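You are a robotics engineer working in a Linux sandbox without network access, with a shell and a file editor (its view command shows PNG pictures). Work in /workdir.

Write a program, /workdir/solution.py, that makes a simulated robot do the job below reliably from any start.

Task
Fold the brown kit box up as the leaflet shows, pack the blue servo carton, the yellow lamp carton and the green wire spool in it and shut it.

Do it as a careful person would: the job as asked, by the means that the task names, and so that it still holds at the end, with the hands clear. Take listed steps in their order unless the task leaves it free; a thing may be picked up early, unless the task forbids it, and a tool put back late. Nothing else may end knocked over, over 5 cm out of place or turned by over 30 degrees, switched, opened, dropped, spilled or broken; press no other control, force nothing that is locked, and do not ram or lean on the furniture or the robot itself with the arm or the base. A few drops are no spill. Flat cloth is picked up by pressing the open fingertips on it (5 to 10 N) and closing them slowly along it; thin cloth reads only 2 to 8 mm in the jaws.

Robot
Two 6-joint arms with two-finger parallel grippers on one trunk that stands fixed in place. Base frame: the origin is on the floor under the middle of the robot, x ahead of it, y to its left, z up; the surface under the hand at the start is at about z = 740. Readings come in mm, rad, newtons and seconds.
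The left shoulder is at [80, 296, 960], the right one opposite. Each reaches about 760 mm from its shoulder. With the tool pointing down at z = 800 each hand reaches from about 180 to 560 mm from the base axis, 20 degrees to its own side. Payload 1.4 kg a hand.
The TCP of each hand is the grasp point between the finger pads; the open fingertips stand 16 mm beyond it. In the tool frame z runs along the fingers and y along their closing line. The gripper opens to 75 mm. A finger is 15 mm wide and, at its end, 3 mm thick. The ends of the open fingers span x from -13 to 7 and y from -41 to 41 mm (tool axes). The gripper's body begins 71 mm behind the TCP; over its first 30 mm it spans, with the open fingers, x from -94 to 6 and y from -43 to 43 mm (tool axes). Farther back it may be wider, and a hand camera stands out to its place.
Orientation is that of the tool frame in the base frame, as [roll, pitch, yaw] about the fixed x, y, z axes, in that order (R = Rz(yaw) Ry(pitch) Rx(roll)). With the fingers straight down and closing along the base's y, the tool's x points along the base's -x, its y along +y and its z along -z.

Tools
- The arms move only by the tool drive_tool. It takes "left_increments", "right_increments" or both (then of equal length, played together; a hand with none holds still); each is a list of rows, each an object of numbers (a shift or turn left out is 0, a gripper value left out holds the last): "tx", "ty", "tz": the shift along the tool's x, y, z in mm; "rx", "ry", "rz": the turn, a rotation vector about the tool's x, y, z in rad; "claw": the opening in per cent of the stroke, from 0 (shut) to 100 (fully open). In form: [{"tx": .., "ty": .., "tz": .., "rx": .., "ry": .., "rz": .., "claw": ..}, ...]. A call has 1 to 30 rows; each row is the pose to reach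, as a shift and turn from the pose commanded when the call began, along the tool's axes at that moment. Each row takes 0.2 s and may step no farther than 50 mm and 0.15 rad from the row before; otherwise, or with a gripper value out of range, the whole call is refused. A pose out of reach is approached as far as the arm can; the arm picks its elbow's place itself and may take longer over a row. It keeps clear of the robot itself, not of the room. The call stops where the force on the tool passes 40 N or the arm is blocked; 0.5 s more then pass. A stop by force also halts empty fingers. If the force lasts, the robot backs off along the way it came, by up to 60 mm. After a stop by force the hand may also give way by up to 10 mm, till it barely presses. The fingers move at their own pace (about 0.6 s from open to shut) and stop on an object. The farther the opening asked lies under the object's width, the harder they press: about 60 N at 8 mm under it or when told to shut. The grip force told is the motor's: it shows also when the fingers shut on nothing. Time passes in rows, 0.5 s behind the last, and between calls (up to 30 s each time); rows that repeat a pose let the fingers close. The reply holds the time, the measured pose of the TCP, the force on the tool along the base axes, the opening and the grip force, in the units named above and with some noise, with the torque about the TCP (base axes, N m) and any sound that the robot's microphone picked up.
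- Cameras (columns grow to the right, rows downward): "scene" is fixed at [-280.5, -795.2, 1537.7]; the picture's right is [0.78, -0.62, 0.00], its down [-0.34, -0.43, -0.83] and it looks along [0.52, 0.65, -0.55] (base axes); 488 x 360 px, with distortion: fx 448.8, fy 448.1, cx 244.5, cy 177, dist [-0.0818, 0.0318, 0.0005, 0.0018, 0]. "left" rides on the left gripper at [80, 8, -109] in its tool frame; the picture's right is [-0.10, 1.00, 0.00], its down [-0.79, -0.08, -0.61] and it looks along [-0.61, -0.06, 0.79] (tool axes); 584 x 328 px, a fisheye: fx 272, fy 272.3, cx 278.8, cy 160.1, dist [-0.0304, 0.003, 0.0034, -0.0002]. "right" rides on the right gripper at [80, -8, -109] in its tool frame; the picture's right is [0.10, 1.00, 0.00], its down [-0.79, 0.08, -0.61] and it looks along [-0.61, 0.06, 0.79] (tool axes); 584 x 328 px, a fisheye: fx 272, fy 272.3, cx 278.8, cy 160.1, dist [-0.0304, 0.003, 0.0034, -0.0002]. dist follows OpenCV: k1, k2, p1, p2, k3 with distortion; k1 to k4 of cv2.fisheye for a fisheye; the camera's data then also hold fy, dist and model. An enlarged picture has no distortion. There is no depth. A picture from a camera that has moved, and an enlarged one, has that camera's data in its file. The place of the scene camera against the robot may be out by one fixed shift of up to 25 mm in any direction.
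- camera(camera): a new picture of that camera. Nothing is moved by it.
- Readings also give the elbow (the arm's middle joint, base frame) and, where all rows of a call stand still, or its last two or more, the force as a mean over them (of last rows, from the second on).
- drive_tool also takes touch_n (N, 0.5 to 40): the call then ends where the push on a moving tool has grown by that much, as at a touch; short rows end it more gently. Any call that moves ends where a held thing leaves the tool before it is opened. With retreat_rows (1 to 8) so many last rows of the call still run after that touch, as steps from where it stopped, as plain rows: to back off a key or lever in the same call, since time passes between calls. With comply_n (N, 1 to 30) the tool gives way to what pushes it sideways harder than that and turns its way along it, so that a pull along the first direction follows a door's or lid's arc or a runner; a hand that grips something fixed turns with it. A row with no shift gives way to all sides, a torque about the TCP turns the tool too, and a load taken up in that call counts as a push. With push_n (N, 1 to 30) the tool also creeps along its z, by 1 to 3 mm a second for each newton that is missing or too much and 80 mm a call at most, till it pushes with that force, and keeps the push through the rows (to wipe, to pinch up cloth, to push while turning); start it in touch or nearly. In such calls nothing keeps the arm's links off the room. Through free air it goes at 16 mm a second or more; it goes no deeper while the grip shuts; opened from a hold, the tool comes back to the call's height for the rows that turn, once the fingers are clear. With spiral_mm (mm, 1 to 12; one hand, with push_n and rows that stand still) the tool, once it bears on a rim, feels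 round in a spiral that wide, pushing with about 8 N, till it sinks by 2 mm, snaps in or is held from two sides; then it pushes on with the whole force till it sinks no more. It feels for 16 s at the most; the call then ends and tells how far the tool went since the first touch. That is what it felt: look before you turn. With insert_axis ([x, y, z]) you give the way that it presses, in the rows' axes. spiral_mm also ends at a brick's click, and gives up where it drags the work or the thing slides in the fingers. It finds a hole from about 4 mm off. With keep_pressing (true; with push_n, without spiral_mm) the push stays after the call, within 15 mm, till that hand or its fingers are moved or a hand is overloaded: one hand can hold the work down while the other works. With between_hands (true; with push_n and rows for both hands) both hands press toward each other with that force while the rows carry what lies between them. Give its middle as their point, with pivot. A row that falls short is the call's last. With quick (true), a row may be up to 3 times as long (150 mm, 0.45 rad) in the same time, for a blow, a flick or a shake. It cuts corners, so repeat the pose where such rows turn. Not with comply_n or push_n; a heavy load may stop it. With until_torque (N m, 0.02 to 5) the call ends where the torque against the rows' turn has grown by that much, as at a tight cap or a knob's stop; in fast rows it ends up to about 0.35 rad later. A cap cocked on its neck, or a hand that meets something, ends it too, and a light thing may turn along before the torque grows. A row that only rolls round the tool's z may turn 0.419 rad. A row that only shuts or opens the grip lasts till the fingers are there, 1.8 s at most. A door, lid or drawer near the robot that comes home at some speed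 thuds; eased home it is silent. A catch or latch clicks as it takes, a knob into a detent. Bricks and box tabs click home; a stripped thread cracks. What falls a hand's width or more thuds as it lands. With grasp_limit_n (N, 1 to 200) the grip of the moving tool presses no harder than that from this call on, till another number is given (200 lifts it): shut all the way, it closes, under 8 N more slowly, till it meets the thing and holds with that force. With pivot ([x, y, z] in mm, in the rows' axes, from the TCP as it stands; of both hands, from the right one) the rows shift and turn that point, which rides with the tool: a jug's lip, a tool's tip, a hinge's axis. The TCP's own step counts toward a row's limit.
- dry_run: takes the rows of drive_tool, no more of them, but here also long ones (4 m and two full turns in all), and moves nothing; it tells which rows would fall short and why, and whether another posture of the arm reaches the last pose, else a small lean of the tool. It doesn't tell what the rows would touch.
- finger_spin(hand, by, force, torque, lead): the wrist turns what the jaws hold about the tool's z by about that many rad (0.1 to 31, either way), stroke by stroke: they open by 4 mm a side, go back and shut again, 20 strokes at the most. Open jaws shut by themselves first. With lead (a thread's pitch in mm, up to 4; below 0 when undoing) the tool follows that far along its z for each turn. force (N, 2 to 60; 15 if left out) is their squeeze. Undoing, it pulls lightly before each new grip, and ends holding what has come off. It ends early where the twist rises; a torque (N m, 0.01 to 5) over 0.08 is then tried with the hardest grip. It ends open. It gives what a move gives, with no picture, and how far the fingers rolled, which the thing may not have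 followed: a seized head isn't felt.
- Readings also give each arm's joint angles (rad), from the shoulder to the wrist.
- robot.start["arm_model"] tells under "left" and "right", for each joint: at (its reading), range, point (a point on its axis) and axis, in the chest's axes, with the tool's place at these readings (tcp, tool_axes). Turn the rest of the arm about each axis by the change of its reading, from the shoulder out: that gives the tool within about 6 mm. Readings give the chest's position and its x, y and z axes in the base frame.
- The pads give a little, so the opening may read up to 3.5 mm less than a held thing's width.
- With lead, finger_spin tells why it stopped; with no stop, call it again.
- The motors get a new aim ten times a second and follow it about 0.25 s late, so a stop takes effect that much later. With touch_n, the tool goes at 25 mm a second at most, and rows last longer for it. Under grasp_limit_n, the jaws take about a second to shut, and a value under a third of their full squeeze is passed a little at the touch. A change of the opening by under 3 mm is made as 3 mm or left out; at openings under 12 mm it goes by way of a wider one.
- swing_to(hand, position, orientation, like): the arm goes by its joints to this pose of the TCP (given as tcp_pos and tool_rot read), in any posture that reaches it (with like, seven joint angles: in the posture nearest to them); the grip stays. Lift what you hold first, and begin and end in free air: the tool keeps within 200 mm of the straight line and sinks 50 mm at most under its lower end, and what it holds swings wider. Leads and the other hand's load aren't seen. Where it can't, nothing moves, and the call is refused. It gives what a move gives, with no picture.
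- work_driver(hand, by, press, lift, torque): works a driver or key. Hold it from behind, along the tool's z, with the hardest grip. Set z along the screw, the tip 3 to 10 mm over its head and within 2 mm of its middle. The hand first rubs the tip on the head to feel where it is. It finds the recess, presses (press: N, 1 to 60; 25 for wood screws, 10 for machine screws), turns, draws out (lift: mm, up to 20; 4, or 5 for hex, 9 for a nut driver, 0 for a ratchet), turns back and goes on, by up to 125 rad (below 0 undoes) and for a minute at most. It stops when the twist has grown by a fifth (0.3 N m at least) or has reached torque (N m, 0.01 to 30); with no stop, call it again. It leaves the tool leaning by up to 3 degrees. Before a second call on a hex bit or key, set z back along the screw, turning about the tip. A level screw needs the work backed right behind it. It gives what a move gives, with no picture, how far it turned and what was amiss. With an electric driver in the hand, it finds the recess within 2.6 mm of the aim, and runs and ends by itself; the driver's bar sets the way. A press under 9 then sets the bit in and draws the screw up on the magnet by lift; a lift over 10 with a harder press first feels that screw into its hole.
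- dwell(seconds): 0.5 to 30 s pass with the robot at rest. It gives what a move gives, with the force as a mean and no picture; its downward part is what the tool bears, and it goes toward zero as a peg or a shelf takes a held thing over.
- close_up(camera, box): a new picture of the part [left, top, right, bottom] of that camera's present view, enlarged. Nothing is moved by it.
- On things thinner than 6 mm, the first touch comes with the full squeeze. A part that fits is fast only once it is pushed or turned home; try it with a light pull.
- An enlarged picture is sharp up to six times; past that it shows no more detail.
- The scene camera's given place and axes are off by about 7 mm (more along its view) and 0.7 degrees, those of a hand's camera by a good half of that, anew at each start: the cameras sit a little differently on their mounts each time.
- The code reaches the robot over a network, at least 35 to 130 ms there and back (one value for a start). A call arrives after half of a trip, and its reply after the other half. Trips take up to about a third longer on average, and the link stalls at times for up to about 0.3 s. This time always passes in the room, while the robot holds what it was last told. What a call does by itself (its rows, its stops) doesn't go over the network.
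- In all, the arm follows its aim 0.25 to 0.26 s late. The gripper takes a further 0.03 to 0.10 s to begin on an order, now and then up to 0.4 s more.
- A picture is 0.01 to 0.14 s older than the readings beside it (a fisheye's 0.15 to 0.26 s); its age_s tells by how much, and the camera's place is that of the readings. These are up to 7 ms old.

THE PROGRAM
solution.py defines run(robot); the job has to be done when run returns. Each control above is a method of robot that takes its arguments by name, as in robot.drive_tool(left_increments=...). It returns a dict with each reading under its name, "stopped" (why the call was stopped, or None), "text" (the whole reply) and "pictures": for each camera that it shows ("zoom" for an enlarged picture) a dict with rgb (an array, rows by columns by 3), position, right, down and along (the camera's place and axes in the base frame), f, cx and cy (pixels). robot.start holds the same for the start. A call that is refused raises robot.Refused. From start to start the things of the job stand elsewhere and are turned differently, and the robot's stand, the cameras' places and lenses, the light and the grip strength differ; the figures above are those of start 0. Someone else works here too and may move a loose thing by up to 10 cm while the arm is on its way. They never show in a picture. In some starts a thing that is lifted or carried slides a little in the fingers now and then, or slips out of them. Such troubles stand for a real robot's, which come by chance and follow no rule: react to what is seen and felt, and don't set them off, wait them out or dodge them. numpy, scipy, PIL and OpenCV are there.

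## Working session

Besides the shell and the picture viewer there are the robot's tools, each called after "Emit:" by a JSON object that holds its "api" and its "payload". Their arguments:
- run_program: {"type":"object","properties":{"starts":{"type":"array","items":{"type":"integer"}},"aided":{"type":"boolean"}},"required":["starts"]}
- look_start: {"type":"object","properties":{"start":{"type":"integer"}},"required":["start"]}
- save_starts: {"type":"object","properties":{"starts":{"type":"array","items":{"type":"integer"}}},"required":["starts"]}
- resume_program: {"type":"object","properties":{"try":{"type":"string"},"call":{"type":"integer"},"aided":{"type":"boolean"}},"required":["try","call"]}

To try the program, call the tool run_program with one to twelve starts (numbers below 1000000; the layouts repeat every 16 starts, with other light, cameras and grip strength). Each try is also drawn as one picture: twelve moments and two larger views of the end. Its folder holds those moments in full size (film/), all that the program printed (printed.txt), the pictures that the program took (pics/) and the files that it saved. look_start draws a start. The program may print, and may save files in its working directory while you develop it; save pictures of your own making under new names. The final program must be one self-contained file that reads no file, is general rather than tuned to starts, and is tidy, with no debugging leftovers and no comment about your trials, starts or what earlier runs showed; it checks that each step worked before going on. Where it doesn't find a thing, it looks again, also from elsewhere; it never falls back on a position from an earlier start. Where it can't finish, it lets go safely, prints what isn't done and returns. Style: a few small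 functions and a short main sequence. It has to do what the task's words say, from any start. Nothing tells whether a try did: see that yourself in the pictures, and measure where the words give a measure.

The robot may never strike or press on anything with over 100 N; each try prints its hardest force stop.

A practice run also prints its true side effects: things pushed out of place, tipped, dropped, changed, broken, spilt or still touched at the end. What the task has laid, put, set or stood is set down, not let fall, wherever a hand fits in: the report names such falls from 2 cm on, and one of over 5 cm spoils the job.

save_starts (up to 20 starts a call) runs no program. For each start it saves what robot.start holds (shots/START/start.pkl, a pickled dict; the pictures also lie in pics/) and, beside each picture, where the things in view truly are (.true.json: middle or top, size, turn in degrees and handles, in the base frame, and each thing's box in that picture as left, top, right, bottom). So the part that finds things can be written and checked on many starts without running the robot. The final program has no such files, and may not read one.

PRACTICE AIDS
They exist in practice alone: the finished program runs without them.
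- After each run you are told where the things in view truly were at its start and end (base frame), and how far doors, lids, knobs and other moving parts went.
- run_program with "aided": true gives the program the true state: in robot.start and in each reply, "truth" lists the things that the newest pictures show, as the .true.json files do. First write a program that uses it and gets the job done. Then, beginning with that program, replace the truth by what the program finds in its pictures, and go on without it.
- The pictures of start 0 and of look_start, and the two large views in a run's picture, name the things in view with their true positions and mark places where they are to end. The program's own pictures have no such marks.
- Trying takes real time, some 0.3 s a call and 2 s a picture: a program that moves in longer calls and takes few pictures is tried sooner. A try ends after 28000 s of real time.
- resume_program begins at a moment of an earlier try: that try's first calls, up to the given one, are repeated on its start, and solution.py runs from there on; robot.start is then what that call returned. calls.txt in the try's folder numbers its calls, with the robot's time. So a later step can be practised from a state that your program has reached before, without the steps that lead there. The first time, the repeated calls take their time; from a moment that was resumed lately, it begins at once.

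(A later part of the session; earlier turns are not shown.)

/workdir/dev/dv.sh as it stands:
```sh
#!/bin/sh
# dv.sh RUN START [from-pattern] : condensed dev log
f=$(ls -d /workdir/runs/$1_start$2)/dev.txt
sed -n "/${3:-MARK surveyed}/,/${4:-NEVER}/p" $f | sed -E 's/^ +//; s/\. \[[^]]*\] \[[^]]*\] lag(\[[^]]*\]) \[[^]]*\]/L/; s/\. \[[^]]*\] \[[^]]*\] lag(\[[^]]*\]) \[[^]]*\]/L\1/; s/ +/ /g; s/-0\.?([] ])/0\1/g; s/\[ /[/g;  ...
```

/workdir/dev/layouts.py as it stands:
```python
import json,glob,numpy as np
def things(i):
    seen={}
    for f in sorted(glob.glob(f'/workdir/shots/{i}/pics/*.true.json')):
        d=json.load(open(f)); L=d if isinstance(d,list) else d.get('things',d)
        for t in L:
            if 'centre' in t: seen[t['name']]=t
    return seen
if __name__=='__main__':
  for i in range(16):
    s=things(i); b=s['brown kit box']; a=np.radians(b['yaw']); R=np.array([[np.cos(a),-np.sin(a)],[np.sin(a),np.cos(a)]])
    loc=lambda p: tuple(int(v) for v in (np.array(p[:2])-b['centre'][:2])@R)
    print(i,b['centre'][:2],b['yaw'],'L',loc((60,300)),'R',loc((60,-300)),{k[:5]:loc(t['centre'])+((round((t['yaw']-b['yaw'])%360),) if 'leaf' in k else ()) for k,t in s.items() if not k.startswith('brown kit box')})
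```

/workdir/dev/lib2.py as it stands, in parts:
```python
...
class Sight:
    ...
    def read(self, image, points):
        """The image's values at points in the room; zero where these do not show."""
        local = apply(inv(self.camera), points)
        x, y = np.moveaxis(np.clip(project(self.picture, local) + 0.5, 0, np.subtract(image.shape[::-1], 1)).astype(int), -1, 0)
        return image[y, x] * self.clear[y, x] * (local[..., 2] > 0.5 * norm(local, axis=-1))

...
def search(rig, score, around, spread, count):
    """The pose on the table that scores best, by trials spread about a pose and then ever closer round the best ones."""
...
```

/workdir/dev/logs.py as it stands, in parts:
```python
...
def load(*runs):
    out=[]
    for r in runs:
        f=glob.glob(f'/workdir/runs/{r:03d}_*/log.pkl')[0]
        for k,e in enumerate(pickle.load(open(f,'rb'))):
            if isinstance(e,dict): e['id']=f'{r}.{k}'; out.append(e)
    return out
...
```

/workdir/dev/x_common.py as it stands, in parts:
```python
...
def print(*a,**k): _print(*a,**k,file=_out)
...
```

```bash
cd /workdir; for n in 0 1 3 7 9 11 12; do echo "== $n"; dev/dv.sh 071 $n "MARK packed" | cut -c1-230 | sed -n 2,14p; done
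```

```text
== 0
MARK packed 1489.7 (408,-17,175) fw90 wt90 iw90 bw38 l26 lf56 rs90 rfe90 rbe93 rlw86 ls90 lfe90 lbe90 llw85
SHUT
plan (408,-17,175) 0.54 right
see118 l t1494 146/19 (406,-18,175) T (410,-21,174) wt94 iw85  ;hold left [-1.7 -77.3 53.3] [-0.18, 0.49, -0.85]
see119 r t1500 41/0 (406,-18,175) T (410,-21,174) wt94 iw85  ;work right [[1.0, -0.0, 0.0], [-0.0, -0.85, -0.53], [1.0, 163.22, 60.7]]
L w10 wt94 iw85
L w20 wt94 iw85 bw66 l29
L w36 wt94 iw85 bw90 l39
L w39 wt94 iw85 bw90 l41
L w39 wt94 iw85 bw91 l41
L w39 wt94 iw85 bw91 l41
L w39 wt94 iw85 bw91 l41 lbe94
see120 l t1513 108/6 (406,-14,175) l43 T (412,-14,175) wt94 iw85 lbe94 
== 1
MARK packed 1623.4 (404,-11,175) fw90 wt90 iw90 bw41 l19 lf53 rs90 rfe90 rbe95 rlw87 ls90 lfe90 lbe91 llw87
SHUT
plan (404,-11,175) 0.43 right
see127 l t1630 143/36 (403,-13,175) T (404,-11,175) | amiss l ;hold left [-1.9 -79.9 52.8] [-0.1, 0.5, -0.86]
see128 r t1638 51/0 (402,-10,175) T (404,-11,175)  ;work right [[1.0, -0.0, 0.0], [-0.0, -0.85, -0.53], [1.0, 163.87, 61.22]]
L w10 wt92 iw87
L w20 wt92 iw87 bw69 l22
L w36 wt92 iw87 bw90 l33
L w39 wt92 bw91 l42
L w39 wt92 bw91 l45
L w39 wt92 bw91 l57
see129 l t1650 111/1 (403,-15,175) l59 T (404,-10,175) 
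L w46 wt92 l63
== 3
MARK packed 1582.5 (411,-18,174) fw90 wt90 iw90 bw37 l25 lf55 rs90 rfe90 rbe94 rlw86 ls90 lfe90 lbe96 llw86
SHUT
plan (411,-18,174) 0.47 right
see121 l t1589 138/19 (409,-19,174) T (413,-14,175) wt95 iw84  ;hold left [-1.5 -78.4 53.1] [-0.18, 0.49, -0.85]
see122 r t1597 49/0 (408,-18,174) T (413,-14,175) wt95 iw84  ;work right [[1.0, -0.0, 0.0], [-0.0, -0.85, -0.53], [1.0, 165.27, 58.97]]
L w10 wt95 iw84
L w20 wt95 iw84 bw66 l28
L w36 wt95 iw84 bw91 l39
L w39 wt95 iw84 bw91 l45
L w39 wt95 iw84 bw91 l49
L w39 wt95 iw84 bw91 l57
see123 l t1609 109/4 (409,-21,174) l58 T (412,-14,175) wt95 iw84 
L w46 wt95 iw84 l63
== 7
MARK packed 1467.5 (409,-17,174) fw90 wt90 iw90 bw37 l25 lf56 rs90 rfe90 rbe96 rlw87 ls90 lfe90 lbe97 llw86
SHUT
plan (409,-17,174) 0.58 right
see113 l t1472 142/21 (408,-18,174) T (411,-16,174)  ;hold left [0.7 -79.2 50.3] [-0.17, 0.49, -0.85]
see114 r t1479 51/1 (406,-20,174) T (411,-16,174)  ;work right [[1.0, -0.0, 0.0], [-0.0, -0.85, -0.53], [1.0, 165.25, 58.9]]
L w10 rbe93 lbe94
L w20 bw66 l29 rbe93 lbe94
L w36 bw90 l39 rbe93 lbe94
L w39 bw91 l42 rbe93 lbe94
L w39 bw91 l46 rbe93 lbe94
L w39 bw91 l56 rbe93 lbe94
see115 l t1491 111/4 (408,-21,174) l58 T (411,-16,174) 
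L w46 l61 rbe93 lbe94
== 9
MARK packed 1491.9 (407,-14,174) fw90 wt90 iw90 bw41 l26 lf52 rs90 rfe90 rbe97 rlw88 ls90 lfe90 lbe92 llw84
SHUT
plan (407,-14,174) 0.36 right
see121 l t1497 159/32 (407,-15,174) T (411,-12,174) wt81 iw98 | amiss l ;hold left [-0.7 -76.6 52.1] [-0.09, 0.5, -0.86]
see122 r t1505 53/1 (407,-13,174) T (411,-12,174) wt81 iw98  ;work right [[1.0, -0.0, 0.0], [-0.0, -0.85, -0.53], [1.0, 161.43, 62.52]]
L w10 wt81 iw98 rlw85
L w20 wt81 iw98 bw69 l30 rlw85
L w36 wt81 iw98 bw90 l42 rlw85
L w36 wt81 iw98 bw90 l47 rlw86
L w36 wt81 iw98 bw91 l51
L w37 wt81 iw98 bw91 l61
see123 l t1516 89/52 (409,-17,174) l46 T (412,-11,174) wt81 iw98 l62 | amiss ls
L w46 wt81 iw98 l65
== 11
MARK packed 1937.0 (407,-15,174) fw90 wt90 iw90 bw36 l19 lf57 rs90 rfe90 rbe97 rlw87 ls90 lfe90 lbe94 llw85
SHUT
plan (407,-15,174) 0.59 right
see150 l t1941 147/26 (405,-16,174) T (406,-16,174) | amiss l ;hold left [-4.4 -79. 52.1] [-0.18, 0.49, -0.85]
see151 r t1948 41/1 (404,-16,174) T (406,-16,174)  ;work right [[1.0, -0.0, 0.0], [-0.0, -0.85, -0.53], [1.0, 167.86, 57.11]]
L w10 rbe94 lbe91
L w20 bw67 l22 rbe94 lbe91
L w35 bw91 l34 rbe94 lbe91
L w38 bw91 l41 rbe94 lbe91
L w38 bw91 l46 rbe94
L w38 bw91 l53 rbe94
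see152 l t1961 116/3 (407,-19,174) l54 T (406,-15,174) 
L w46 rbe94 llw88
== 12
MARK packed 1688.9 (410,-17,174) fw90 wt90 iw90 bw38 l19 lf55 rs90 rfe90 rbe94 rlw85 ls90 lfe90 lbe88 llw86
SHUT
plan (410,-17,174) 0.48 right
see136 l t1694 140/25 (409,-17,174) T (413,-18,175) wt83 iw96 | amiss l ;hold left [-1.9 -76.6 52.4] [-0.18, 0.49, -0.85]
see137 r t1701 45/1 (405,-14,175) T (413,-18,175) wt83 iw96  ;work right [[1.0, -0.0, 0.0], [-0.0, -0.85, -0.53], [1.0, 166.96, 58.2]]
L w10 wt83 iw96
L w20 wt83 iw96 bw68 l22
L w36 wt83 iw96 bw90 l35
L w39 wt83 iw96 bw91 l43
L w39 wt83 iw96 bw91 l46 lbe92
L w39 wt83 iw96 bw91 l55 lbe92
see138 l t1715 104/12 (409,-21,174) l58 T (413,-17,175) wt83 iw96 lbe92 
L w46 wt83 iw96 l61 lbe92
```

```bash
cd /workdir; ls runs/071_start0 runs/071_start0/film | head -40
```

```text
runs/071_start0:
calls.txt
dev.txt
end.pkl
film
film.png
front.pkl
log.pkl
packed.pkl
pics
pried.pkl
printed.txt
raised.pkl
sides.pkl
solution.py
surveyed.pkl
wings.pkl

runs/071_start0/film:
00_0s.png
01_46s.png
02_124s.png
03_185s.png
04_298s.png
05_419s.png
06_656s.png
07_900s.png
08_1113s.png
09_1310s.png
10_1617s.png
11_1832s.png
```

```bash
cd /workdir; cat > dev/t48.py <<'E'
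import pickle,sys,glob,re
import numpy as np
for d in sys.argv[1:]:
    for run in sorted(glob.glob(f'/workdir/runs/{d}')):
        try: L=pickle.load(open(run+'/log.pkl','rb'))
        except Exception as e: continue
        txt=open(run+'/dev.txt').read()
        held=re.findall(r'TWIST (\w+) lid wing (\d+)(?:.|\n)*?\. held(.*)',txt)
        m=re.search(r'\nSHUT(?:.|\n)*?see(\d+)',txt)
        s=''
        if m:
            a=L[int(m.group(1))]['true'][1]; s='at shut r%.1f l%.1f rs%.1f ls%.1f rbe%.0f lbe%.0f'%tuple(a[k] for k in('right lid wing','left lid wing','right side','left side','right back ear','left back ear'))
        m=re.search(r'MARK wings (\S+)',txt)
        if m:
            e=[l for l in L if l['clock']<=float(m.group(1))][-1]['true'][1]; s+=' | at wings r%.1f l%.1f'%(e['right lid wing'],e['left lid wing'])
        print(run.split('/')[-1],[(w[0],p,re.findall(r'[rl]lw(\d+)',t)) for w,p,t in held],s,'entered' if 'pressed' in txt else '')
E
cd dev; python t48.py '071*' '068*' '069*' '070*'
```

```text
071_start0 [('r', '154', ['151']), ('l', '154', ['152']), ('r', '158', []), ('l', '158', ['155'])] at shut r85.6 l84.9 rs89.7 ls90.7 rbe93 lbe90 | at wings r85.6 l84.9 
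071_start1 [('r', '154', ['152']), ('l', '154', ['151'])] at shut r85.7 l84.9 rs89.5 ls89.5 rbe94 lbe90 | at wings r85.7 l84.9 entered
071_start11 [('r', '154', ['153']), ('l', '154', ['151'])] at shut r85.3 l84.9 rs89.3 ls90.0 rbe94 lbe91 | at wings r85.3 l84.9 entered
071_start12 [('r', '154', ['151']), ('l', '154', ['152'])] at shut r85.1 l84.7 rs89.6 ls89.0 rbe94 lbe88 | at wings r85.1 l84.7 entered
071_start13 [('r', '154', ['152']), ('l', '154', ['85', '150'])]  | at wings r85.1 l85.3 
071_start14 []  
071_start15 [('r', '154', ['149']), ('l', '154', ['152'])]  | at wings r85.3 l85.9 
071_start3 [('r', '154', ['151']), ('l', '154', ['151'])] at shut r85.0 l85.0 rs89.8 ls89.8 rbe95 lbe94 | at wings r85.0 l85.0 entered
071_start4 [('r', '154', ['150']), ('l', '154', ['150'])]  | at wings r85.1 l84.7 
071_start6 [('r', '154', ['152']), ('l', '154', ['153'])]  | at wings r85.7 l84.6 
071_start7 [('r', '154', ['151']), ('l', '154', ['151'])] at shut r85.4 l84.9 rs89.2 ls89.5 rbe93 lbe94 | at wings r85.4 l84.9 entered
071_start9 [('r', '154', ['147']), ('l', '154', ['85', '152'])] at shut r84.9 l85.2 rs89.1 ls89.1 rbe97 lbe90 | at wings r84.9 l85.2 entered
068_start0 [('r', '154', ['152']), ('l', '154', ['151'])]  | at wings r85.5 l85.0 
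068_start1 [('r', '154', ['152']), ('l', '154', ['151'])]  | at wings r85.0 l85.0 
068_start10 [('r', '154', ['151']), ('l', '154', ['152'])]  | at wings r85.2 l84.9 
068_start11 [('r', '154', ['153']), ('l', '154', ['153'])]  | at wings r85.0 l85.6 
068_start12 []  
068_start15 [('r', '154', ['151']), ('l', '154', ['152'])]  | at wings r85.3 l85.2 
068_start2 [('r', '154', ['149']), ('l', '154', ['85', '151'])] at shut r85.0 l85.1 rs89.8 ls89.1 rbe95 lbe92 | at wings r85.0 l85.1 entered
068_start3 []  
068_start5 [('r', '154', ['151']), ('l', '154', ['153'])] at shut r85.3 l85.4 rs89.6 ls89.2 rbe94 lbe90 | at wings r85.3 l85.4 entered
068_start7 [('r', '154', ['151']), ('l', '154', ['150'])]  | at wings r85.1 l84.4 
068_start8 [('r', '154', ['152']), ('l', '154', ['153'])] at shut r84.8 l84.9 rs89.1 ls89.1 rbe94 lbe89 | at wings r84.8 l85.0 entered
068_start9 [('r', '154', ['151']), ('l', '154', ['151'])]  | at wings r85.2 l85.0 
069_start1 []  
070_start3 []  
```

```bash
cd /workdir; for n in 1 12; do echo "== $n"; dev/dv.sh 071 $n "MARK wings" "MARK packed" | cut -c1-260 | sed -E 's/np.int64//; s/\.0([],)])/\1/g; s/\| amiss.*//' | grep -v -E "^(plan|SLIDE)" | head -48; done
```

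```text
== 1

MARK wings 1333.3 (440,-31,105) fw90 wt90 iw90 bw43 l17 lf54 rs90 rfe90 rbe92 rlw86 ls90 lfe90 lbe89 llw86
SAYS 1340.6 left hand out of reach, approached as far as the arm can: row 1 (row 1: the arm would meet the robot's body; short by 23.0 mm and 0.122 rad)
SAYS 1341.8 stopped in row 2 (left hand): the arm was blocked (hand on the robot's body); the commanded pose is now the measured one
see103 l t1363 109/8 (441,-32,105) T (440,-31,105)  ;. pinched right side [10. -22.1 2.] [-0.05, 0.04, -1] w2 wt92 iw87 l20 ;. carried w2 wt92 iw87 l20
see104 l t1376 58/4 (421,-24,140) T (421,-19,140) 
see105 l t1388 134/52 (421,-21,140) rlw89 T (421,-19,140) 
see106 l t1408 143/48 (403,-11,175) llw88 T (404,-11,175) 
TRANSFER blue servo carton -1.26 ('left', (60), [[0.18, 0.07, -0.98], [-4.28, -0.62, 21.73]], '(440,-41,26)')
see107 nothing
item blue servo carton 1 (123,-471,40) 22.0 1.1 0 ([516, 226, 751], -73, 0)
TRANSFER blue servo carton -inf None
TRANSFER blue servo carton -5.46 ('right', (60), [[0.51, 0.22, -0.83], [-12.17, -1.98, 22.6]], '(404,-426,53)')
see108 nothing
item blue servo carton 1 (470,-62,41) 22.0 5.8 0 ([516, 226, 751], -73, 0)
item blue servo carton 1 (517,219,287) 22.0 0.7 4 ([516, 226, 751], -73, 0)
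TRANSFER blue servo carton -1.13 ('left', (60), [[0.26, -0.01, -0.97], [-2.13, 0.08, 20.74]], '(441,-42,10)')
see109 nothing
item blue servo carton 1 (133,-446,46) 22.0 1.8 0 ([516, 226, 751], -73, 0)
TRANSFER blue servo carton -inf None
TRANSFER blue servo carton -6.67 ('right', (175), [[0.58, 0.15, -0.8], [-21.03, -1.49, 23.66]], '(363,-276,96)')
see110 nothing
item blue servo carton 1 (513,225,286) 22.0 0.5 0 ([516, 226, 751], -73, 0)
TRANSFER blue servo carton -0.73 ('left', (60), [[0.29, 0.01, -0.96], [-2.32, -0.14, 20.49]], '(438,-43,295)')
see111 nothing
item blue servo carton 1 (516,225,287) 22.0 0.6 0 ([516, 226, 751], -73, 0)
see112 nothing
item blue servo carton 1 (516,223,287) 22.0 0.3 0 ([516, 226, 751], -73, 0)
close [0.1 -2.4 0.] 0 [-1.9 0 -2.5] ;. grasped ([516, 226, 751], -73, 0) w41 wt92 iw87 llw85 ;. set ([514, 225, 751], -73, 0) w41 wt92 iw87 llw85
see113 l t1539 99/38 (404,-11,175) T (404,-11,175) 
see114 nothing
item blue servo carton 1 (440,-50,294) 22.0 0.6 0 ([438, -45, 754], -66, 0)
TRANSFER yellow lamp carton -0.63 ('left', (60), [[0.13, 0.15, -0.98], [-1.92, -1.53, 21.76]], '(359,-34,297)')
see115 nothing
item yellow lamp carton 1 (591,301,87) 20.0 0.9 0 ([592, 302, 750], 87, 0)
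see116 nothing
item yellow lamp carton 1 (592,300,267) 20.0 1.4 0 ([592, 302, 750], 87, 0)
close [1.1 -1. 0.] 0 [1.3 1.4 -0.3] ;. grasped ([592, 302, 750], 87, 0) w38 wt92 iw87 ;. set ([591, 301, 750], 88, 0) w36 wt92 iw87
see117 l t1567 87/15 (403,-10,175) T (404,-11,175) 
see118 nothing
item yellow lamp carton 1 (356,-39,303) 20.0 2.4 0 ([358, -35, 753], 114, 0)
TRANSFER green wire spool -0.77 ('left', (60), [[0.66, -0.29, -0.69], [-7.26, 3.11, 20.12]], '(404,9,88)')
see119 nothing
item green wire spool 1 (701,171,72) 22.0 0.3 0 ([703, 174, 751], 74, 0)
see120 nothing
item green wire spool 1 (703,170,266) 22.0 2.5 0 ([703, 174, 751], 74, 0)
close [1.9 -1. 0.] 0 [-1.2 2.6 -0.9] ;. grasped ([703, 174, 751], 74, 0) w46 wt92 iw87
SAYS 1585.9 stopped in row 6 (left hand): the held thing left the tool; the commanded pose is now the measured one
== 12

MARK wings 1489.8 (421,-27,108) fw90 wt90 iw90 bw38 l19 lf56 rs90 rfe90 rbe94 rlw85 ls90 lfe90 lbe89 llw86
see114 r t1498 61/12 (420,-26,108) T (426,-28,108) wt83 iw96 lf107  ;. pinched right side [29.9 -45.3 -5.1] [-0.04, -0.37, -0.93] w2 wt83 iw96 lf107 ;. carried w2 wt83 iw96 lf107
see115 r t1512 81/3 (409,-17,174) T (413,-17,174) wt83 iw96 lf107 
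TRANSFER blue servo carton -3.87 ('left', (110), [[0.4, -0.25, -0.88], [-10, 2.64, 23.62]], '(441,-49,284)')
see116 nothing
item blue servo carton 1 (620,203,73) 22.0 0.7 0 ([625, 207, 751], -106, 0)
see117 nothing
item blue servo carton 1 (621,205,73) 22.0 0.7 0 ([625, 207, 751], -106, 0)
close [1. 2.2 0.] 0 [-0.3 0.4 0.6] ;. grasped ([625, 207, 751], -106, 0) w45 wt83 iw96 ;. set ([625, 210, 752], -111, 0) w45 wt83 iw96
see118 l t1546 110/34 (409,-16,174) T (413,-18,174) wt83 iw96 
see119 nothing
item blue servo carton 1 (101,-531,359) 22.0 3.6 0 ([448, -58, 754], 107, 0)
TRANSFER blue servo carton -inf None
TRANSFER blue servo carton -3.14 ('right', (60), [[-0.37, 0.07, -0.93], [3.29, -0.49, 21.5]], '(405,-291,298)')
see120 nothing
item blue servo carton 1 (448,-44,310) 42.0 6.0 2 ([448, -58, 754], 107, 0)
item blue servo carton 1 (449,-61,290) 22.0 1.9 6 ([448, -58, 754], 107, 0)
TRANSFER blue servo carton -1.25 ('right', (60), [[0.06, 0.04, -1], [2.14, -0.1, 20.69]], '(440,-49,292)')
see121 nothing
item blue servo carton 1 (444,-55,287) 22.0 0.6 0 ([448, -58, 754], 107, 0)
see122 nothing
item blue servo carton 1 (444,-56,286) 22.0 0.2 6 ([448, -58, 754], 107, 0)
close [0.7 -1. 0.] -1 [-0.6 -0.6 0.1] ;. grasped ([448, -58, 754], 107, 0) w41 wt83 iw96 ;. set ([447, -61, 754], 125, 0) w41 wt83 iw96
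see123 r t1616 107/7 (409,-15,175) T (413,-18,175) wt83 iw96 
see124 nothing
item blue servo carton 1 (440,-50,291) 22.0 0.5 0 ([444, -53, 754], 111, 0)
TRANSFER yellow lamp carton -0.43 ('left', (60), [[0.3, -0.05, -0.95], [-12.24, 0.46, 20.26]], '(369,-41,299)')
see125 nothing
item yellow lamp carton 1 (570,290,37) 20.0 0.5 0 ([576, 294, 750], -143, 0)
see126 nothing
close [inf inf inf] 0 [0.6 0.4 -1.6]
see127 nothing
item yellow lamp carton 1 (600,381,43) 20.0 0.4 5 ([606, 386, 750], -137, 0)
TRANSFER yellow lamp carton -1.03 ('left', (60), [[0.5, 0.02, -0.87], [-7.64, -0.18, 20.08]], '(369,-46,322)')
see128 nothing
item yellow lamp carton 1 (599,383,42) 20.0 0.6 0 ([606, 386, 750], -137, 0)
see129 nothing
item yellow lamp carton 1 (601,384,42) 20.0 0.6 0 ([606, 386, 750], -137, 0)
close [1.9 0.1 0.] -1 [-0.9 0 0.5] ;. grasped ([606, 386, 750], -137, 0) w36 wt83 iw96 ;. set ([606, 387, 750], -138, 0) w36 wt83 iw96
see130 l t1659 170/42 (409,-16,174) T (413,-18,175) wt83 iw96 
see131 nothing
item yellow lamp carton 1 (380,-55,325) 20.0 2.7 0 ([377, -50, 753], 144, 0)
TRANSFER green wire spool 0.9 ('left', (60), [[0.04, -0.02, -1], [-1.4, 0.17, 20.56]], '(397,9,100)')
see132 nothing
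item green wire spool 1 (375,373,297) 22.0 0.3 0 ([378, 371, 751], -102, 0)
see133 nothing
item green wire spool 1 (376,372,93) 22.0 0.3 0 ([378, 371, 751], -102, 0)
```

```bash
cd /workdir/dev; cat t40.py; python t40.py 071_start1:107,108,109 071_start12:119
```

```text
import pickle,sys,cv2,numpy as np
def ims(run,idx):
    L=pickle.load(open(f'/workdir/runs/{run}/log.pkl','rb'))
    out=[]
    for i in idx:
        e=L[i]; im=cv2.imdecode(e['pic']['rgb'],1)[...,::-1].copy()
        cv2.putText(im,f'{run} {i}',(5,20),0,.6,(0,0,255),2); out.append(im)
    return out
if __name__=='__main__':
    I=[]
    for a in sys.argv[1:]:
        r,i=a.split(':'); I+=ims(r,[int(k) for k in i.split(',')])
    while len(I)%2: I.append(I[0]*0)
    cv2.imwrite('/workdir/v/a.png',np.vstack([np.hstack(I[k:k+2]) for k in range(0,len(I),2)]))
```

View /workdir/v/a.png

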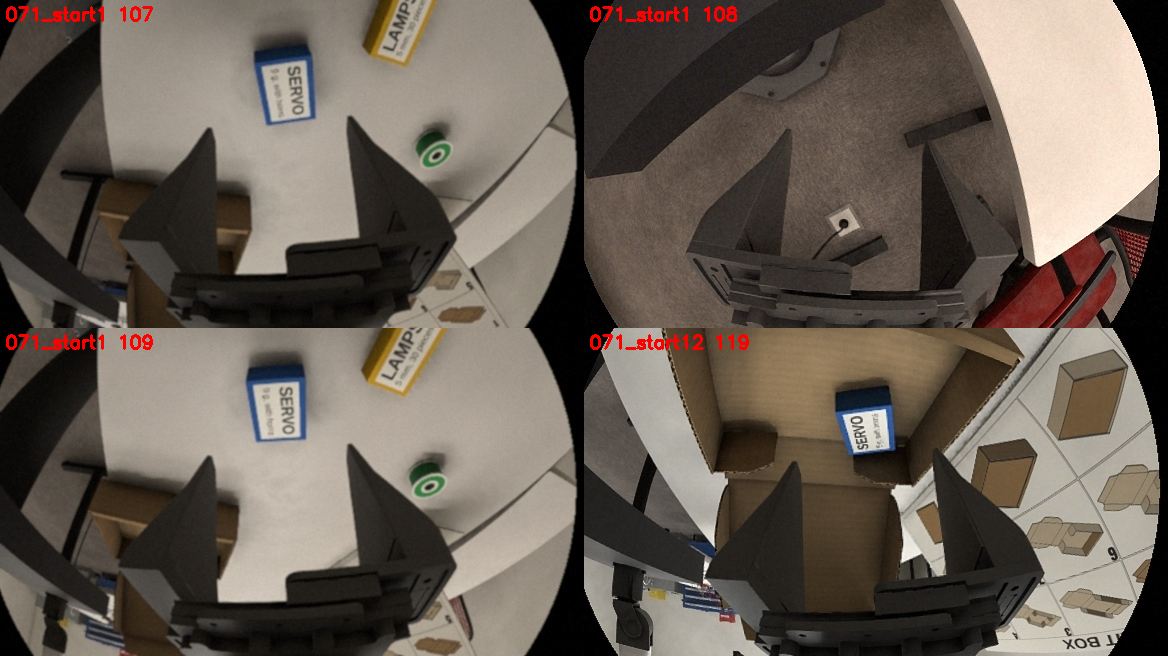

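```bash
cd /workdir; for n in 6 15; do echo "== $n"; dev/dv.sh 071 $n "MARK wings" "MARK packed" | cut -c1-260 | sed -E 's/np.int64//; s/\.0([],)])/\1/g; s/\| amiss.*//' | grep -v -E "^(plan|SLIDE|see[0-9]+ nothing)" | head -$([ $n = 6 ] && echo 16 || echo 40); done
```

```text
== 6

MARK wings 1623.7 (408,-19,104) fw90 wt90 iw90 bw36 l22 lf54 rs90 rfe90 rbe93 rlw87 ls90 lfe90 lbe91 llw84
see117 r t1632 51/18 (408,-20,104) T (409,-18,104)  ;. pinched right side [29.5 -57. 3.4] [-0.02, -0.42, -0.91] w2  ;. carried w2 
see118 r t1645 78/7 (407,-17,171) T (406,-14,171) 
TRANSFER blue servo carton -3.85 ('left', (175), [[0.74, 0.12, -0.66], [-24.07, -1.02, 23.71]], '(437,-53,283)')
item blue servo carton 1 (644,119,317) 22.0 0.9 0 ([648, 119, 751], 135, 0)
item blue servo carton 1 (642,118,313) 22.0 1.5 0 ([648, 119, 751], 135, 0)
close [-1.9 -1. 0.] -3 [-2.9 0.5 -0.5] ;. grasped ([648, 119, 751], 135, 0) w44  ;. set ([648, 119, 751], 135, 0) w44 l19
see121 l t1679 152/31 (407,-17,170) T (408,-17,170) 
item blue servo carton 1 (116,-411,71) 22.0 4.7 0 ([440, -59, 754], 105, 0)
TRANSFER blue servo carton -inf None
TRANSFER blue servo carton -inf None
TRANSFER yellow lamp carton 0.81 ('left', (60), [[-0.08, 0, -1], [0.74, -0.02, 19.39]], '(513,395,115)')
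item yellow lamp carton 1 (434,295,263) 20.0 0.3 0 ([436, 298, 750], -97, 0)
item yellow lamp carton 1 (435,294,262) 20.0 0.3 0 ([436, 298, 750], -97, 0)
close [0.7 -1.4 0.] 0 [-1.9 0.8 -1.3] ;. grasped ([436, 298, 750], -97, 0) w35 l19 ;. set ([433, 298, 750], -97, 0) w35 l19
== 15

MARK wings 1483.7 (434,-21,122) fw90 wt90 iw90 bw42 l22 lf57 rs90 rfe90 rbe94 rlw85 ls90 lfe90 lbe93 llw86
see112 l t1496 136/75 (435,-20,122) T (435,-22,122) 
see113 l t1510 134/38 (407,-16,175) T (409,-17,175) 
TRANSFER blue servo carton -2.85 ('left', (60), [[0.69, 0.24, -0.68], [-8.42, -2.54, 20.77]], '(446,-50,273)')
item blue servo carton 1 (689,239,298) 22.0 0.9 0 ([695, 236, 751], 115, 0)
item blue servo carton 1 (691,235,298) 22.0 1.3 0 ([695, 236, 751], 115, 0)
close [1.8 -3.9 0.] 0 [0.4 1. 1.3] ;. grasped ([695, 236, 751], 115, 0) w43  ;. set ([699, 230, 751], 129, 0) w41 lbe86
see116 l t1540 158/29 (410,-19,173) T (411,-20,173) lbe86 
item blue servo carton 1 (449,-107,280) 22.0 2.0 0 ([448, -72, 754], 96, 0)
TRANSFER blue servo carton -4.21 ('left', (110), [[0.5, 0.14, -0.86], [-21.56, -2.02, 24.65]], '(440,-66,348)')
item blue servo carton 1 (449,-74,277) 22.0 0.4 0 ([448, -72, 754], 96, 0)
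TRANSFER blue servo carton -1.73 ('left', (60), [[0.31, 0.33, -0.89], [-11.09, -3.52, 24.75]], '(445,-57,292)')
item blue servo carton 1 (147,-553,305) 42.0 9.8 0 ([448, -72, 754], 96, 0)
item blue servo carton 1 (141,-587,313) 42.0 12.4 0 ([448, -72, 754], 96, 0)
item blue servo carton 1 (449,-75,276) 22.0 0.4 0 ([448, -72, 754], 96, 0)
item blue servo carton 1 (451,-76,276) 22.0 0.4 0 ([449, -73, 754], 96, 0)
close [2.3 -0.9 0.] -1 [1.2 -2. 3.1] ;. grasped ([449, -73, 754], 96, 0) w45 lbe85 ;. set ([452, -73, 754], 107, 0) w44 lbe85
see121 l t1567 129/35 (411,-22,173) T (413,-23,174) lbe85 
item blue servo carton 1 (133,-537,265) 22.0 2.5 0 ([446, -57, 754], 113, 0)
TRANSFER blue servo carton -inf None
TRANSFER blue servo carton -2.39 ('right', (60), [[-0.39, -0.01, -0.92], [7.81, 0.19, 21.82]], '(315,-269,324)')
item blue servo carton 1 (475,-72,43) 22.0 5.9 0 ([446, -57, 754], 113, 0)
item blue servo carton 1 (442,-55,293) 22.0 0.8 0 ([446, -57, 754], 113, 0)
TRANSFER blue servo carton -1.13 ('left', (60), [[0.46, 0.06, -0.89], [-7.33, -0.62, 21.33]], '(443,-59,277)')
item blue servo carton 1 (144,-482,355) 42.0 18.1 0 ([446, -57, 754], 113, 0)
item blue servo carton 1 (131,-577,359) 42.0 26.5 0 ([446, -57, 754], 113, 0)
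item blue servo carton 1 (143,-471,316) 42.0 16.4 0 ([446, -57, 754], 113, 0)
item blue servo carton 1 (445,-59,289) 22.0 1.0 0 ([446, -57, 754], 113, 0)
TRANSFER blue servo carton -0.82 ('left', (60), [[0.34, 0.08, -0.94], [-11.77, -0.82, 21.76]], '(446,-61,285)')
item blue servo carton 1 (121,-586,76) 22.0 2.4 0 ([446, -57, 754], 113, 0)
TRANSFER blue servo carton -inf None
TRANSFER blue servo carton -2.6 ('right', (60), [[0.16, -0.03, -0.99], [2.06, 0.26, 21.05]], '(339,-317,133)')
item blue servo carton 1 (451,-60,290) 22.0 1.5 0 ([446, -57, 754], 113, 0)
TRANSFER blue servo carton -1.33 ('left', (60), [[0.4, 0.08, -0.91], [-9.56, -0.8, 21.5]], '(448,-60,283)')
item blue servo carton 1 (134,-544,346) 22.0 3.1 0 ([446, -57, 754], 113, 0)
TRANSFER blue servo carton -inf None
TRANSFER blue servo carton -2.33 ('right', (60), [[-0.13, -0, -0.99], [-0.54, 0.12, 20.79]], '(306,-238,319)')
item blue servo carton 1 (530,-20,13) 42.0 3.3 0 ([446, -57, 754], 113, 0)
TRANSFER blue servo carton -0.65 ('right', (60), [[0.39, 0.14, -0.91], [-1.99, -1.35, 33.39]], '(451,-62,318)')
```

```bash
cd /workdir; dev/dv.sh 071 4 "MARK wings" "MARK packed" | cut -c1-260 | sed -E 's/np.int64//; s/\.0([],)])/\1/g; s/\| amiss.*//' | grep -v -E "^(plan|SLIDE|see[0-9]+ nothing)" | head -52
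```

```text
MARK wings 1858.8 (423,-19,124) fw90 wt90 iw90 bw40 l22 lf54 rs90 rfe90 rbe90 rlw83 ls90 lfe90 lbe96 llw85
see141 l t1867 151/49 (425,-16,124) T (426,-13,124) 
see142 l t1879 103/10 (409,-17,175) T (410,-13,175) 
TRANSFER blue servo carton -1.96 ('left', (60), [[0.5, 0.12, -0.86], [-16.23, -1.33, 20.48]], '(443,-62,344)')
item blue servo carton 1 (607,40,307) 22.0 0.8 0 ([611, 44, 751], 127, 0)
item blue servo carton 1 (606,38,309) 22.0 0.9 0 ([611, 44, 751], 127, 0)
close [-0.4 -1.8 0.] 2 [-0.1 -0.2 0.4] ;. grasped ([611, 44, 751], 127, 0) w42  ;. set ([613, 43, 751], 132, 0) w42 
see145 l t1903 118/15 (407,-19,175) T (410,-13,175) rlw85 
item blue servo carton 1 (452,-66,343) 22.0 0.5 0 ([454, -58, 754], 163, 0)
TRANSFER blue servo carton -1.72 ('left', (60), [[0.26, -0.11, -0.96], [-19.41, 1.54, 20.77]], '(447,-55,293)')
item blue servo carton 1 (452,-64,344) 22.0 0.6 0 ([454, -58, 754], 163, 0)
item blue servo carton 1 (452,-63,344) 22.0 0.5 7 ([454, -58, 754], 163, 0)
close [0.8 1.5 0.] 0 [0. 0.2 -0.5] ;. grasped ([454, -58, 754], 163, 0) w42 rlw85 lbe85 ;. set ([457, -68, 755], 143, 1) w42 rlw85 lbe85
see149 l t1926 118/38 (408,-21,173) T (410,-16,173) lbe85 
item blue servo carton 1 (449,-63,292) 22.0 0.5 0 ([450, -57, 754], 112, 0)
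TRANSFER yellow lamp carton -4.05 ('left', (60), [[0.41, -0.49, -0.77], [-14.42, 5.36, 21.53]], '(375,-49,316)')
item yellow lamp carton 1 (597,-90,18) 20.0 0.6 0 ([606, -84, 750], -161, 0)
close [inf inf inf] 0 [0.3 -0.6 -0.6]
item yellow lamp carton 1 (599,-90,18) 20.0 0.4 0 ([606, -84, 750], -161, 0)
TRANSFER yellow lamp carton -2.53 ('right', (60), [[0.51, -0.34, -0.79], [-5.82, 3.99, 20.34]], '(368,-44,313)')
item yellow lamp carton 1 (599,-88,18) 20.0 0.5 0 ([606, -84, 750], -161, 0)
close [inf inf inf] 0 [4.3 1.6 14.]
item yellow lamp carton 1 (614,-86,20) 20.0 0.5 0 ([622, -84, 750], -159, 0)
TRANSFER yellow lamp carton -3.96 ('right', (60), [[0.49, -0.26, -0.84], [-7.34, 3.18, 21.6]], '(372,-39,318)')
item yellow lamp carton 1 (616,-89,21) 20.0 0.5 0 ([622, -84, 750], -159, 0)
close [inf inf inf] 0 [-1.5 -1.6 2.8]
item yellow lamp carton 1 (616,-87,21) 20.0 0.4 0 ([622, -84, 750], -159, 0)
TRANSFER yellow lamp carton -4.14 ('right', (60), [[0.57, -0.23, -0.79], [-10.73, 2.89, 23.35]], '(368,-38,303)')
item yellow lamp carton 1 (615,-90,21) 20.0 0.5 0 ([622, -84, 750], -159, 0)
close [inf inf inf] 0 [-0.6 -0.7 -0.1]
item yellow lamp carton 1 (615,-86,21) 20.0 0.5 0 ([623, -82, 750], -158, 0)
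TRANSFER yellow lamp carton -4.4 ('right', (60), [[0.47, -0.19, -0.87], [-26.35, 2.39, 21.23]], '(378,-40,304)')
item yellow lamp carton 1 (617,-89,21) 20.0 0.4 0 ([623, -82, 750], -158, 0)
item yellow lamp carton 1 (618,-87,22) 20.0 0.9 7 ([623, -82, 750], -158, 0)
close [1. 2.1 0.] 1 [-1.4 -0.8 0] ;. grasped ([623, -82, 750], -158, 0) w39 rlw85 lbe85 ;. set ([629, -87, 751], -167, 2) w37 rlw85 lbe85
see165 r t2000 47/178 (411,-18,170) lf57 T (350,-3,171) lbe85 
item yellow lamp carton 1 (412,-59,9) 36.0 4.4 0 ([395, -43, 775], 136, 0)
TRANSFER green wire spool 0.32 ('left', (60), [[0.5, 0.19, -0.85], [-5.81, -2.13, 21.04]], '(385,-2,302)')
item green wire spool 1 (624,196,314) 22.0 0.2 0 ([628, 201, 751], 29, 0)
item green wire spool 1 (624,195,308) 22.0 0.3 0 ([628, 201, 751], 29, 0)
close [0 -0.7 0.] 0 [-0.1 -1.1 0.] ;. grasped ([628, 201, 751], 29, 0) w46 rlw85 lbe85 ;. set ([627, 200, 751], 29, 0) w46 rlw85 lbe85
see169 l t2038 20/204 (411,-25,174) T (329,16,171) lbe85 
item green wire spool 1 (418,29,325) 22.0 5.5 0 ([391, 54, 766], -82, 91)
item green wire spool 1 (396,46,2) 22.0 3.6 0 ([391, 54, 766], -82, 91)
TRANSFER green wire spool 0.88 ('left', (60), [[0.04, -0, -1], [-1.37, 0.4, 20.33]], '(385,3,315)')
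item green wire spool 1 (397,47,52) 22.0 3.6 0 ([391, 54, 766], -82, 91)
item green wire spool 1 (400,47,42) 22.0 3.6 0 ([391, 54, 766], -82, 91)
close [2.8 0.4 0.] 0 [-1.9 0.6 40.]
item green wire spool 1 (396,46,312) 22.0 3.7 0 ([391, 54, 766], -82, 91)
TRANSFER green wire spool 0.87 ('left', (60), [[0.06, 0.02, -1], [-1.41, -0.74, 20.43]], '(392,1,325)')
item green wire spool 1 (400,48,82) 22.0 3.8 0 ([391, 54, 766], -82, 91)
```

```bash
cd /workdir/dev; cat t44.py; sed -n '/^class Sight/,$p' p2_cam.py; grep -n "see15[0-9] nothing\|see16[0-4] nothing" ../runs/071_start4/dev.txt | tr '\n' ' '
```

```text
from vw import *
import re
S.print=lambda *a:print('   ',*a)
for run in sys.argv[1:]:
    L=entries(run); txt=open(f'/workdir/runs/{run}/dev.txt').read(); t=txt[txt.index('TRANSFER'):]
    rig=Rig(Fake(0))
    for m in re.finditer(r'TRANSFER (\w+ \w+ \w+)|see(\d+) nothing\n(item .*)?',t):
        if m[1]: name=m[1]; continue
        print(run,m[2],m[3]); find_item(rig,name,[view_of(L[int(m[2])])])
523:    see150 nothing 526:    see151 nothing 528:    see152 nothing 530:    see153 nothing 533:    see154 nothing 535:    see155 nothing 537:    see156 nothing 540:    see157 nothing 542:    see158 nothing 544:    see159 nothing 547:    see160 nothing 549:    see161 nothing 551:    see162 nothing 554:    see163 nothing 556:    see164 nothing 
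```

```bash
cd /workdir/dev; python t40.py 071_start4:152,155,158,161 071_start15:115,117
```

```text
(no output)
```

View /workdir/v/a.png

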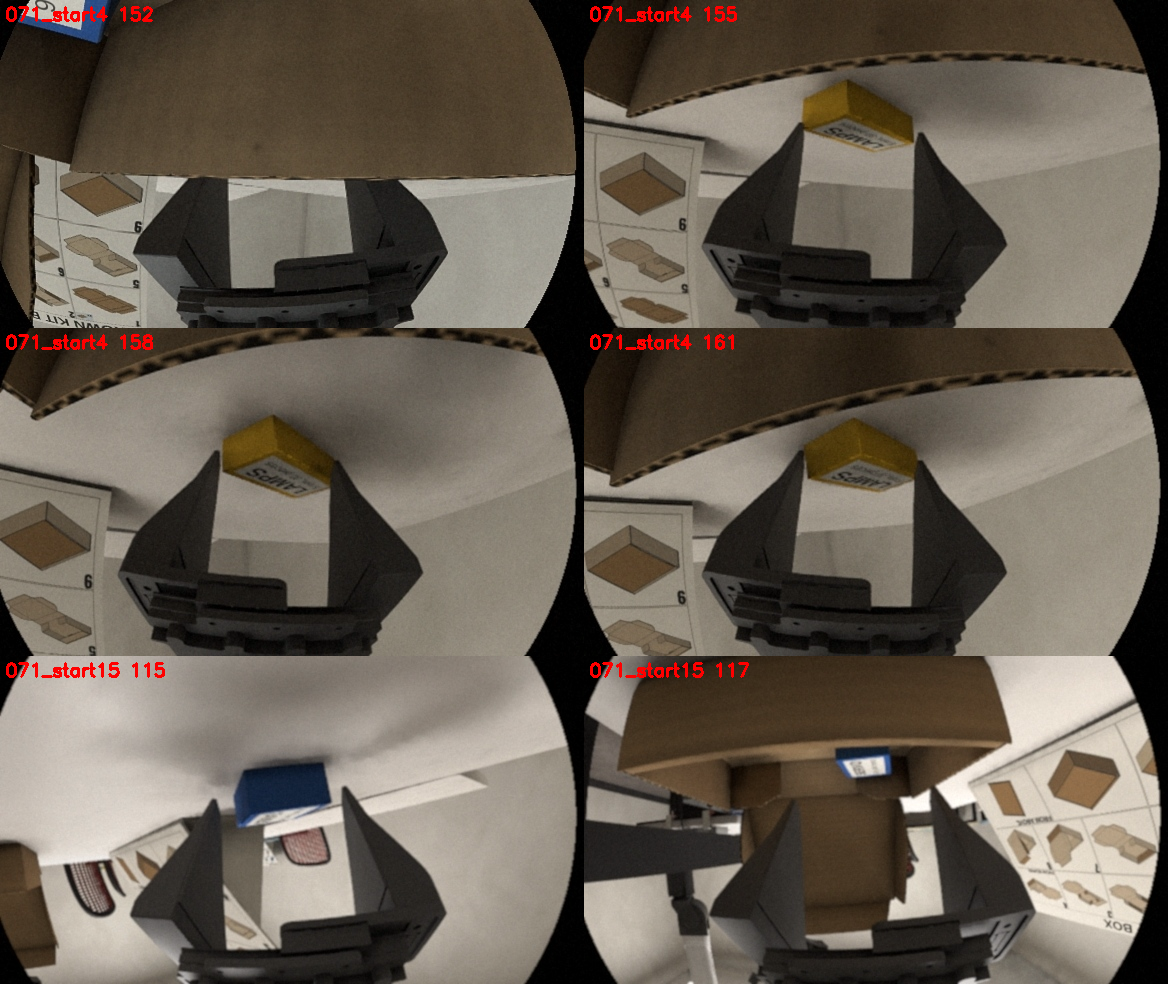

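```bash
cd /workdir; dev/dv.sh 071 13 "MARK wings" | cut -c1-200 | sed -E 's/np.int64//; s/\.0([],)])/\1/g; s/\| amiss.*//' | grep -v -E "^(see[0-9]+ nothing|item|close)" | head -32; echo; dev/dv.sh 071 14 "leaflet" | cut -c1-200 | sed -E 's/np.int64//; s/\.0([],)])/\1/g; s/\| amiss.*//' | grep -v -E "^(see[0-9]+ nothing|close)" | head -32; cat dev/top.py | head -40
```

```text
MARK wings 1760.6 (455,-15,120) fw90 wt90 iw90 bw31 l22 lf55 rs90 rfe90 rbe95 rlw82 ls90 lfe90 lbe91 llw84
plan (455,-15,120) -inf None way [[407, -12, 173]]
SLIDE [-48. 3. 53.] right side left 0.48
see135 l t1774 125/31 (455,-14,119) T (457,-15,120) lf108 
see136 l t1787 157/58 (403,-2,173) rs93 rlw101 lbe95 llw82 T (407,-4,173) lf108 rlw85 lbe90 llw85 
plan (403,-2,173) -inf None
TRANSFER yellow lamp carton -1.3 ('left', (60), [[0.2, 0, -0.98], [-4.51, -0.16, 19.86]], '(542,203,313)')
see139 l t1810 189/63 (404,-4,172) T (407,-4,173) rlw85 lbe90 
plan (404,-4,172) -inf None
TRANSFER green wire spool -0.62 ('right', (60), [[-0, -0.01, -1], [-0.89, -0.35, 20.09]], '(575,-261,292)')
see143 r t1843 40/36 (406,-2,173) T (407,-4,173) rlw85 lbe90 
plan (404,-4,172) -inf None
plan (404,-4,172) -inf None
TRANSFER blue servo carton -1.47 ('left', (60), [[0.5, -0.29, -0.82], [-3.63, 2.88, 24.48]], '(639,247,13)')
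see147 l t1888 0/0 (404,-4,172) T (407,-4,173) rlw85 lbe90 
plan (404,-4,172) -inf None
TROUBLE the work is out of reach
MARK end 1895.3 (404,-4,172) fw90 wt90 iw90 bw32 l19 lf57 rs90 rfe90 rbe96 rlw101 ls90 lfe90 lbe96 llw84


leaflet [654.7 -51.5] -104.0
item blue servo carton 2 (598,286,334) 22.0 1.2 5 ([598, 291, 751], 156, 0)
item yellow lamp carton 2 (730,258,94) 20.0 1.9 0 ([733, 261, 750], 98, 0)
item green wire spool 2 (669,379,38) 22.0 2.2 0 ([669, 389, 751], 15, 0)
edge (297,0,351)
MARK surveyed 104.9 (447,81,163) 
PRY right side
plan (447,81,163) -inf None
TRANSFER blue servo carton 0.25 ('left', (60), [[0.39, -0.01, -0.92], [-5.74, 0.14, 20.61]], '(557,429,3)')
item blue servo carton 1 (594,286,335) 22.0 1.0 0 ([598, 291, 751], 156, 0)
item blue servo carton 1 (594,285,337) 22.0 1.3 0 ([598, 291, 751], 156, 0)
see16 l t131 55/3 (445,83,163) T (446,89,163) 
item blue servo carton 1 (555,431,4) 22.0 0.9 0 ([561, 435, 751], -176, 0)
plan (445,83,163) -inf None
plan (445,83,163) -inf None
TROUBLE the work is out of reach
see18 r t142 108/7 (445,82,163) T (446,89,163) 
PRY right side
plan (445,82,163) -inf None
plan (445,82,163) -inf None
TROUBLE the work is out of reach
see19 l t151 137/8 (446,82,162) ls-4 T (446,89,163) ls0 
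PRY right side
plan (446,82,162) -inf None
plan (446,82,162) -inf None
TROUBLE the work is out of reach
see20 r t158 109/3 (445,82,163) ls0 T (446,89,163) 
PRY right side
plan (445,82,163) -inf None
plan (445,82,163) -inf None
TROUBLE the work is out of reach
from fake import *
import layouts,cv2
globals().update({k:v for k,v in S.__dict__.items() if not k.startswith('__') and k!='print'})
LEAF=pickle.load(open('leaflets.pkl','rb'))
K=.36
def px(p): p=np.asarray(p); return np.stack([(560-p[...,1])*K,(900-p[...,0])*K],-1).round().astype(int)
def canvas(tag):
    im=np.full((int(800*K),int(1120*K),3),255,'u1')
    for v in range(100,900,100): cv2.line(im,tuple(px((v,600)).tolist()),tuple(px((v,-600)).tolist()),(230,230,230))
    for v in range(-500,600,100): cv2.line(im,tuple(px((0,v)).tolist()),tuple(px((900,v)).tolist()),(230,230,230) if v else (180,180,180))
    cv2.rectangle(im,tuple(px((162,445)).tolist()),tuple(px((0,-445)).tolist()),(90,90,90),-1); cv2.rectangle(im,(0,0),(im.shape[1]-1,im.shape[0]-1),(0,0,0))
    cv2.putText(im,str(tag),(5,20),0,.6,(0,0,0),1); return im
def dbox(im,b,c=(30,90,160)):
    for n in PANELS: cv2.polylines(im,[px(apply(b.frame(n),OUTLINES[n]))],True,c)
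def dblock(im,b,c):
    P=apply(b.pose,np.c_[(*grid(*zip(b.low,b.high)),)]); cv2.polylines(im,[cv2.convexHull(px(P))],True,c,2)
COL={'b':(255,0,0),'y':(0,200,230),'g':(0,160,0),'l':(120,120,120)}
def world(i):
    s=layouts.things(i); b=s['brown kit box']; rig=Rig(Fake(i)); rig.box=Box(level(*b['centre'][:2],b['yaw'],740))
    for n in ITEMS:
        if n in s: rig.things[n]=Block(level(*s[n]['centre'][:2],s[n]['yaw'],741.5),-np.array(ITEMS[n])*(.5,.5,0),np.array(ITEMS[n])*(.5,.5,1))
    rig.things['leaflet']=Block(LEAF[i]@LEAFLET_LEAN,(-213,0,-100),(213,300,3)); return rig
def drig(rig,tag):
    im=canvas(tag); dbox(im,rig.box)
    for n,b in rig.things.items():
        if n not in FURNITURE: dblock(im,b,COL[n[0]])
    return im
if __name__=='__main__':
    ims=[drig(world(i),i) for i in range(16)]
    cv2.imwrite('/workdir/v/a.png',np.vstack([np.hstack(ims[k:k+4]) for k in range(0,16,4)]))
```

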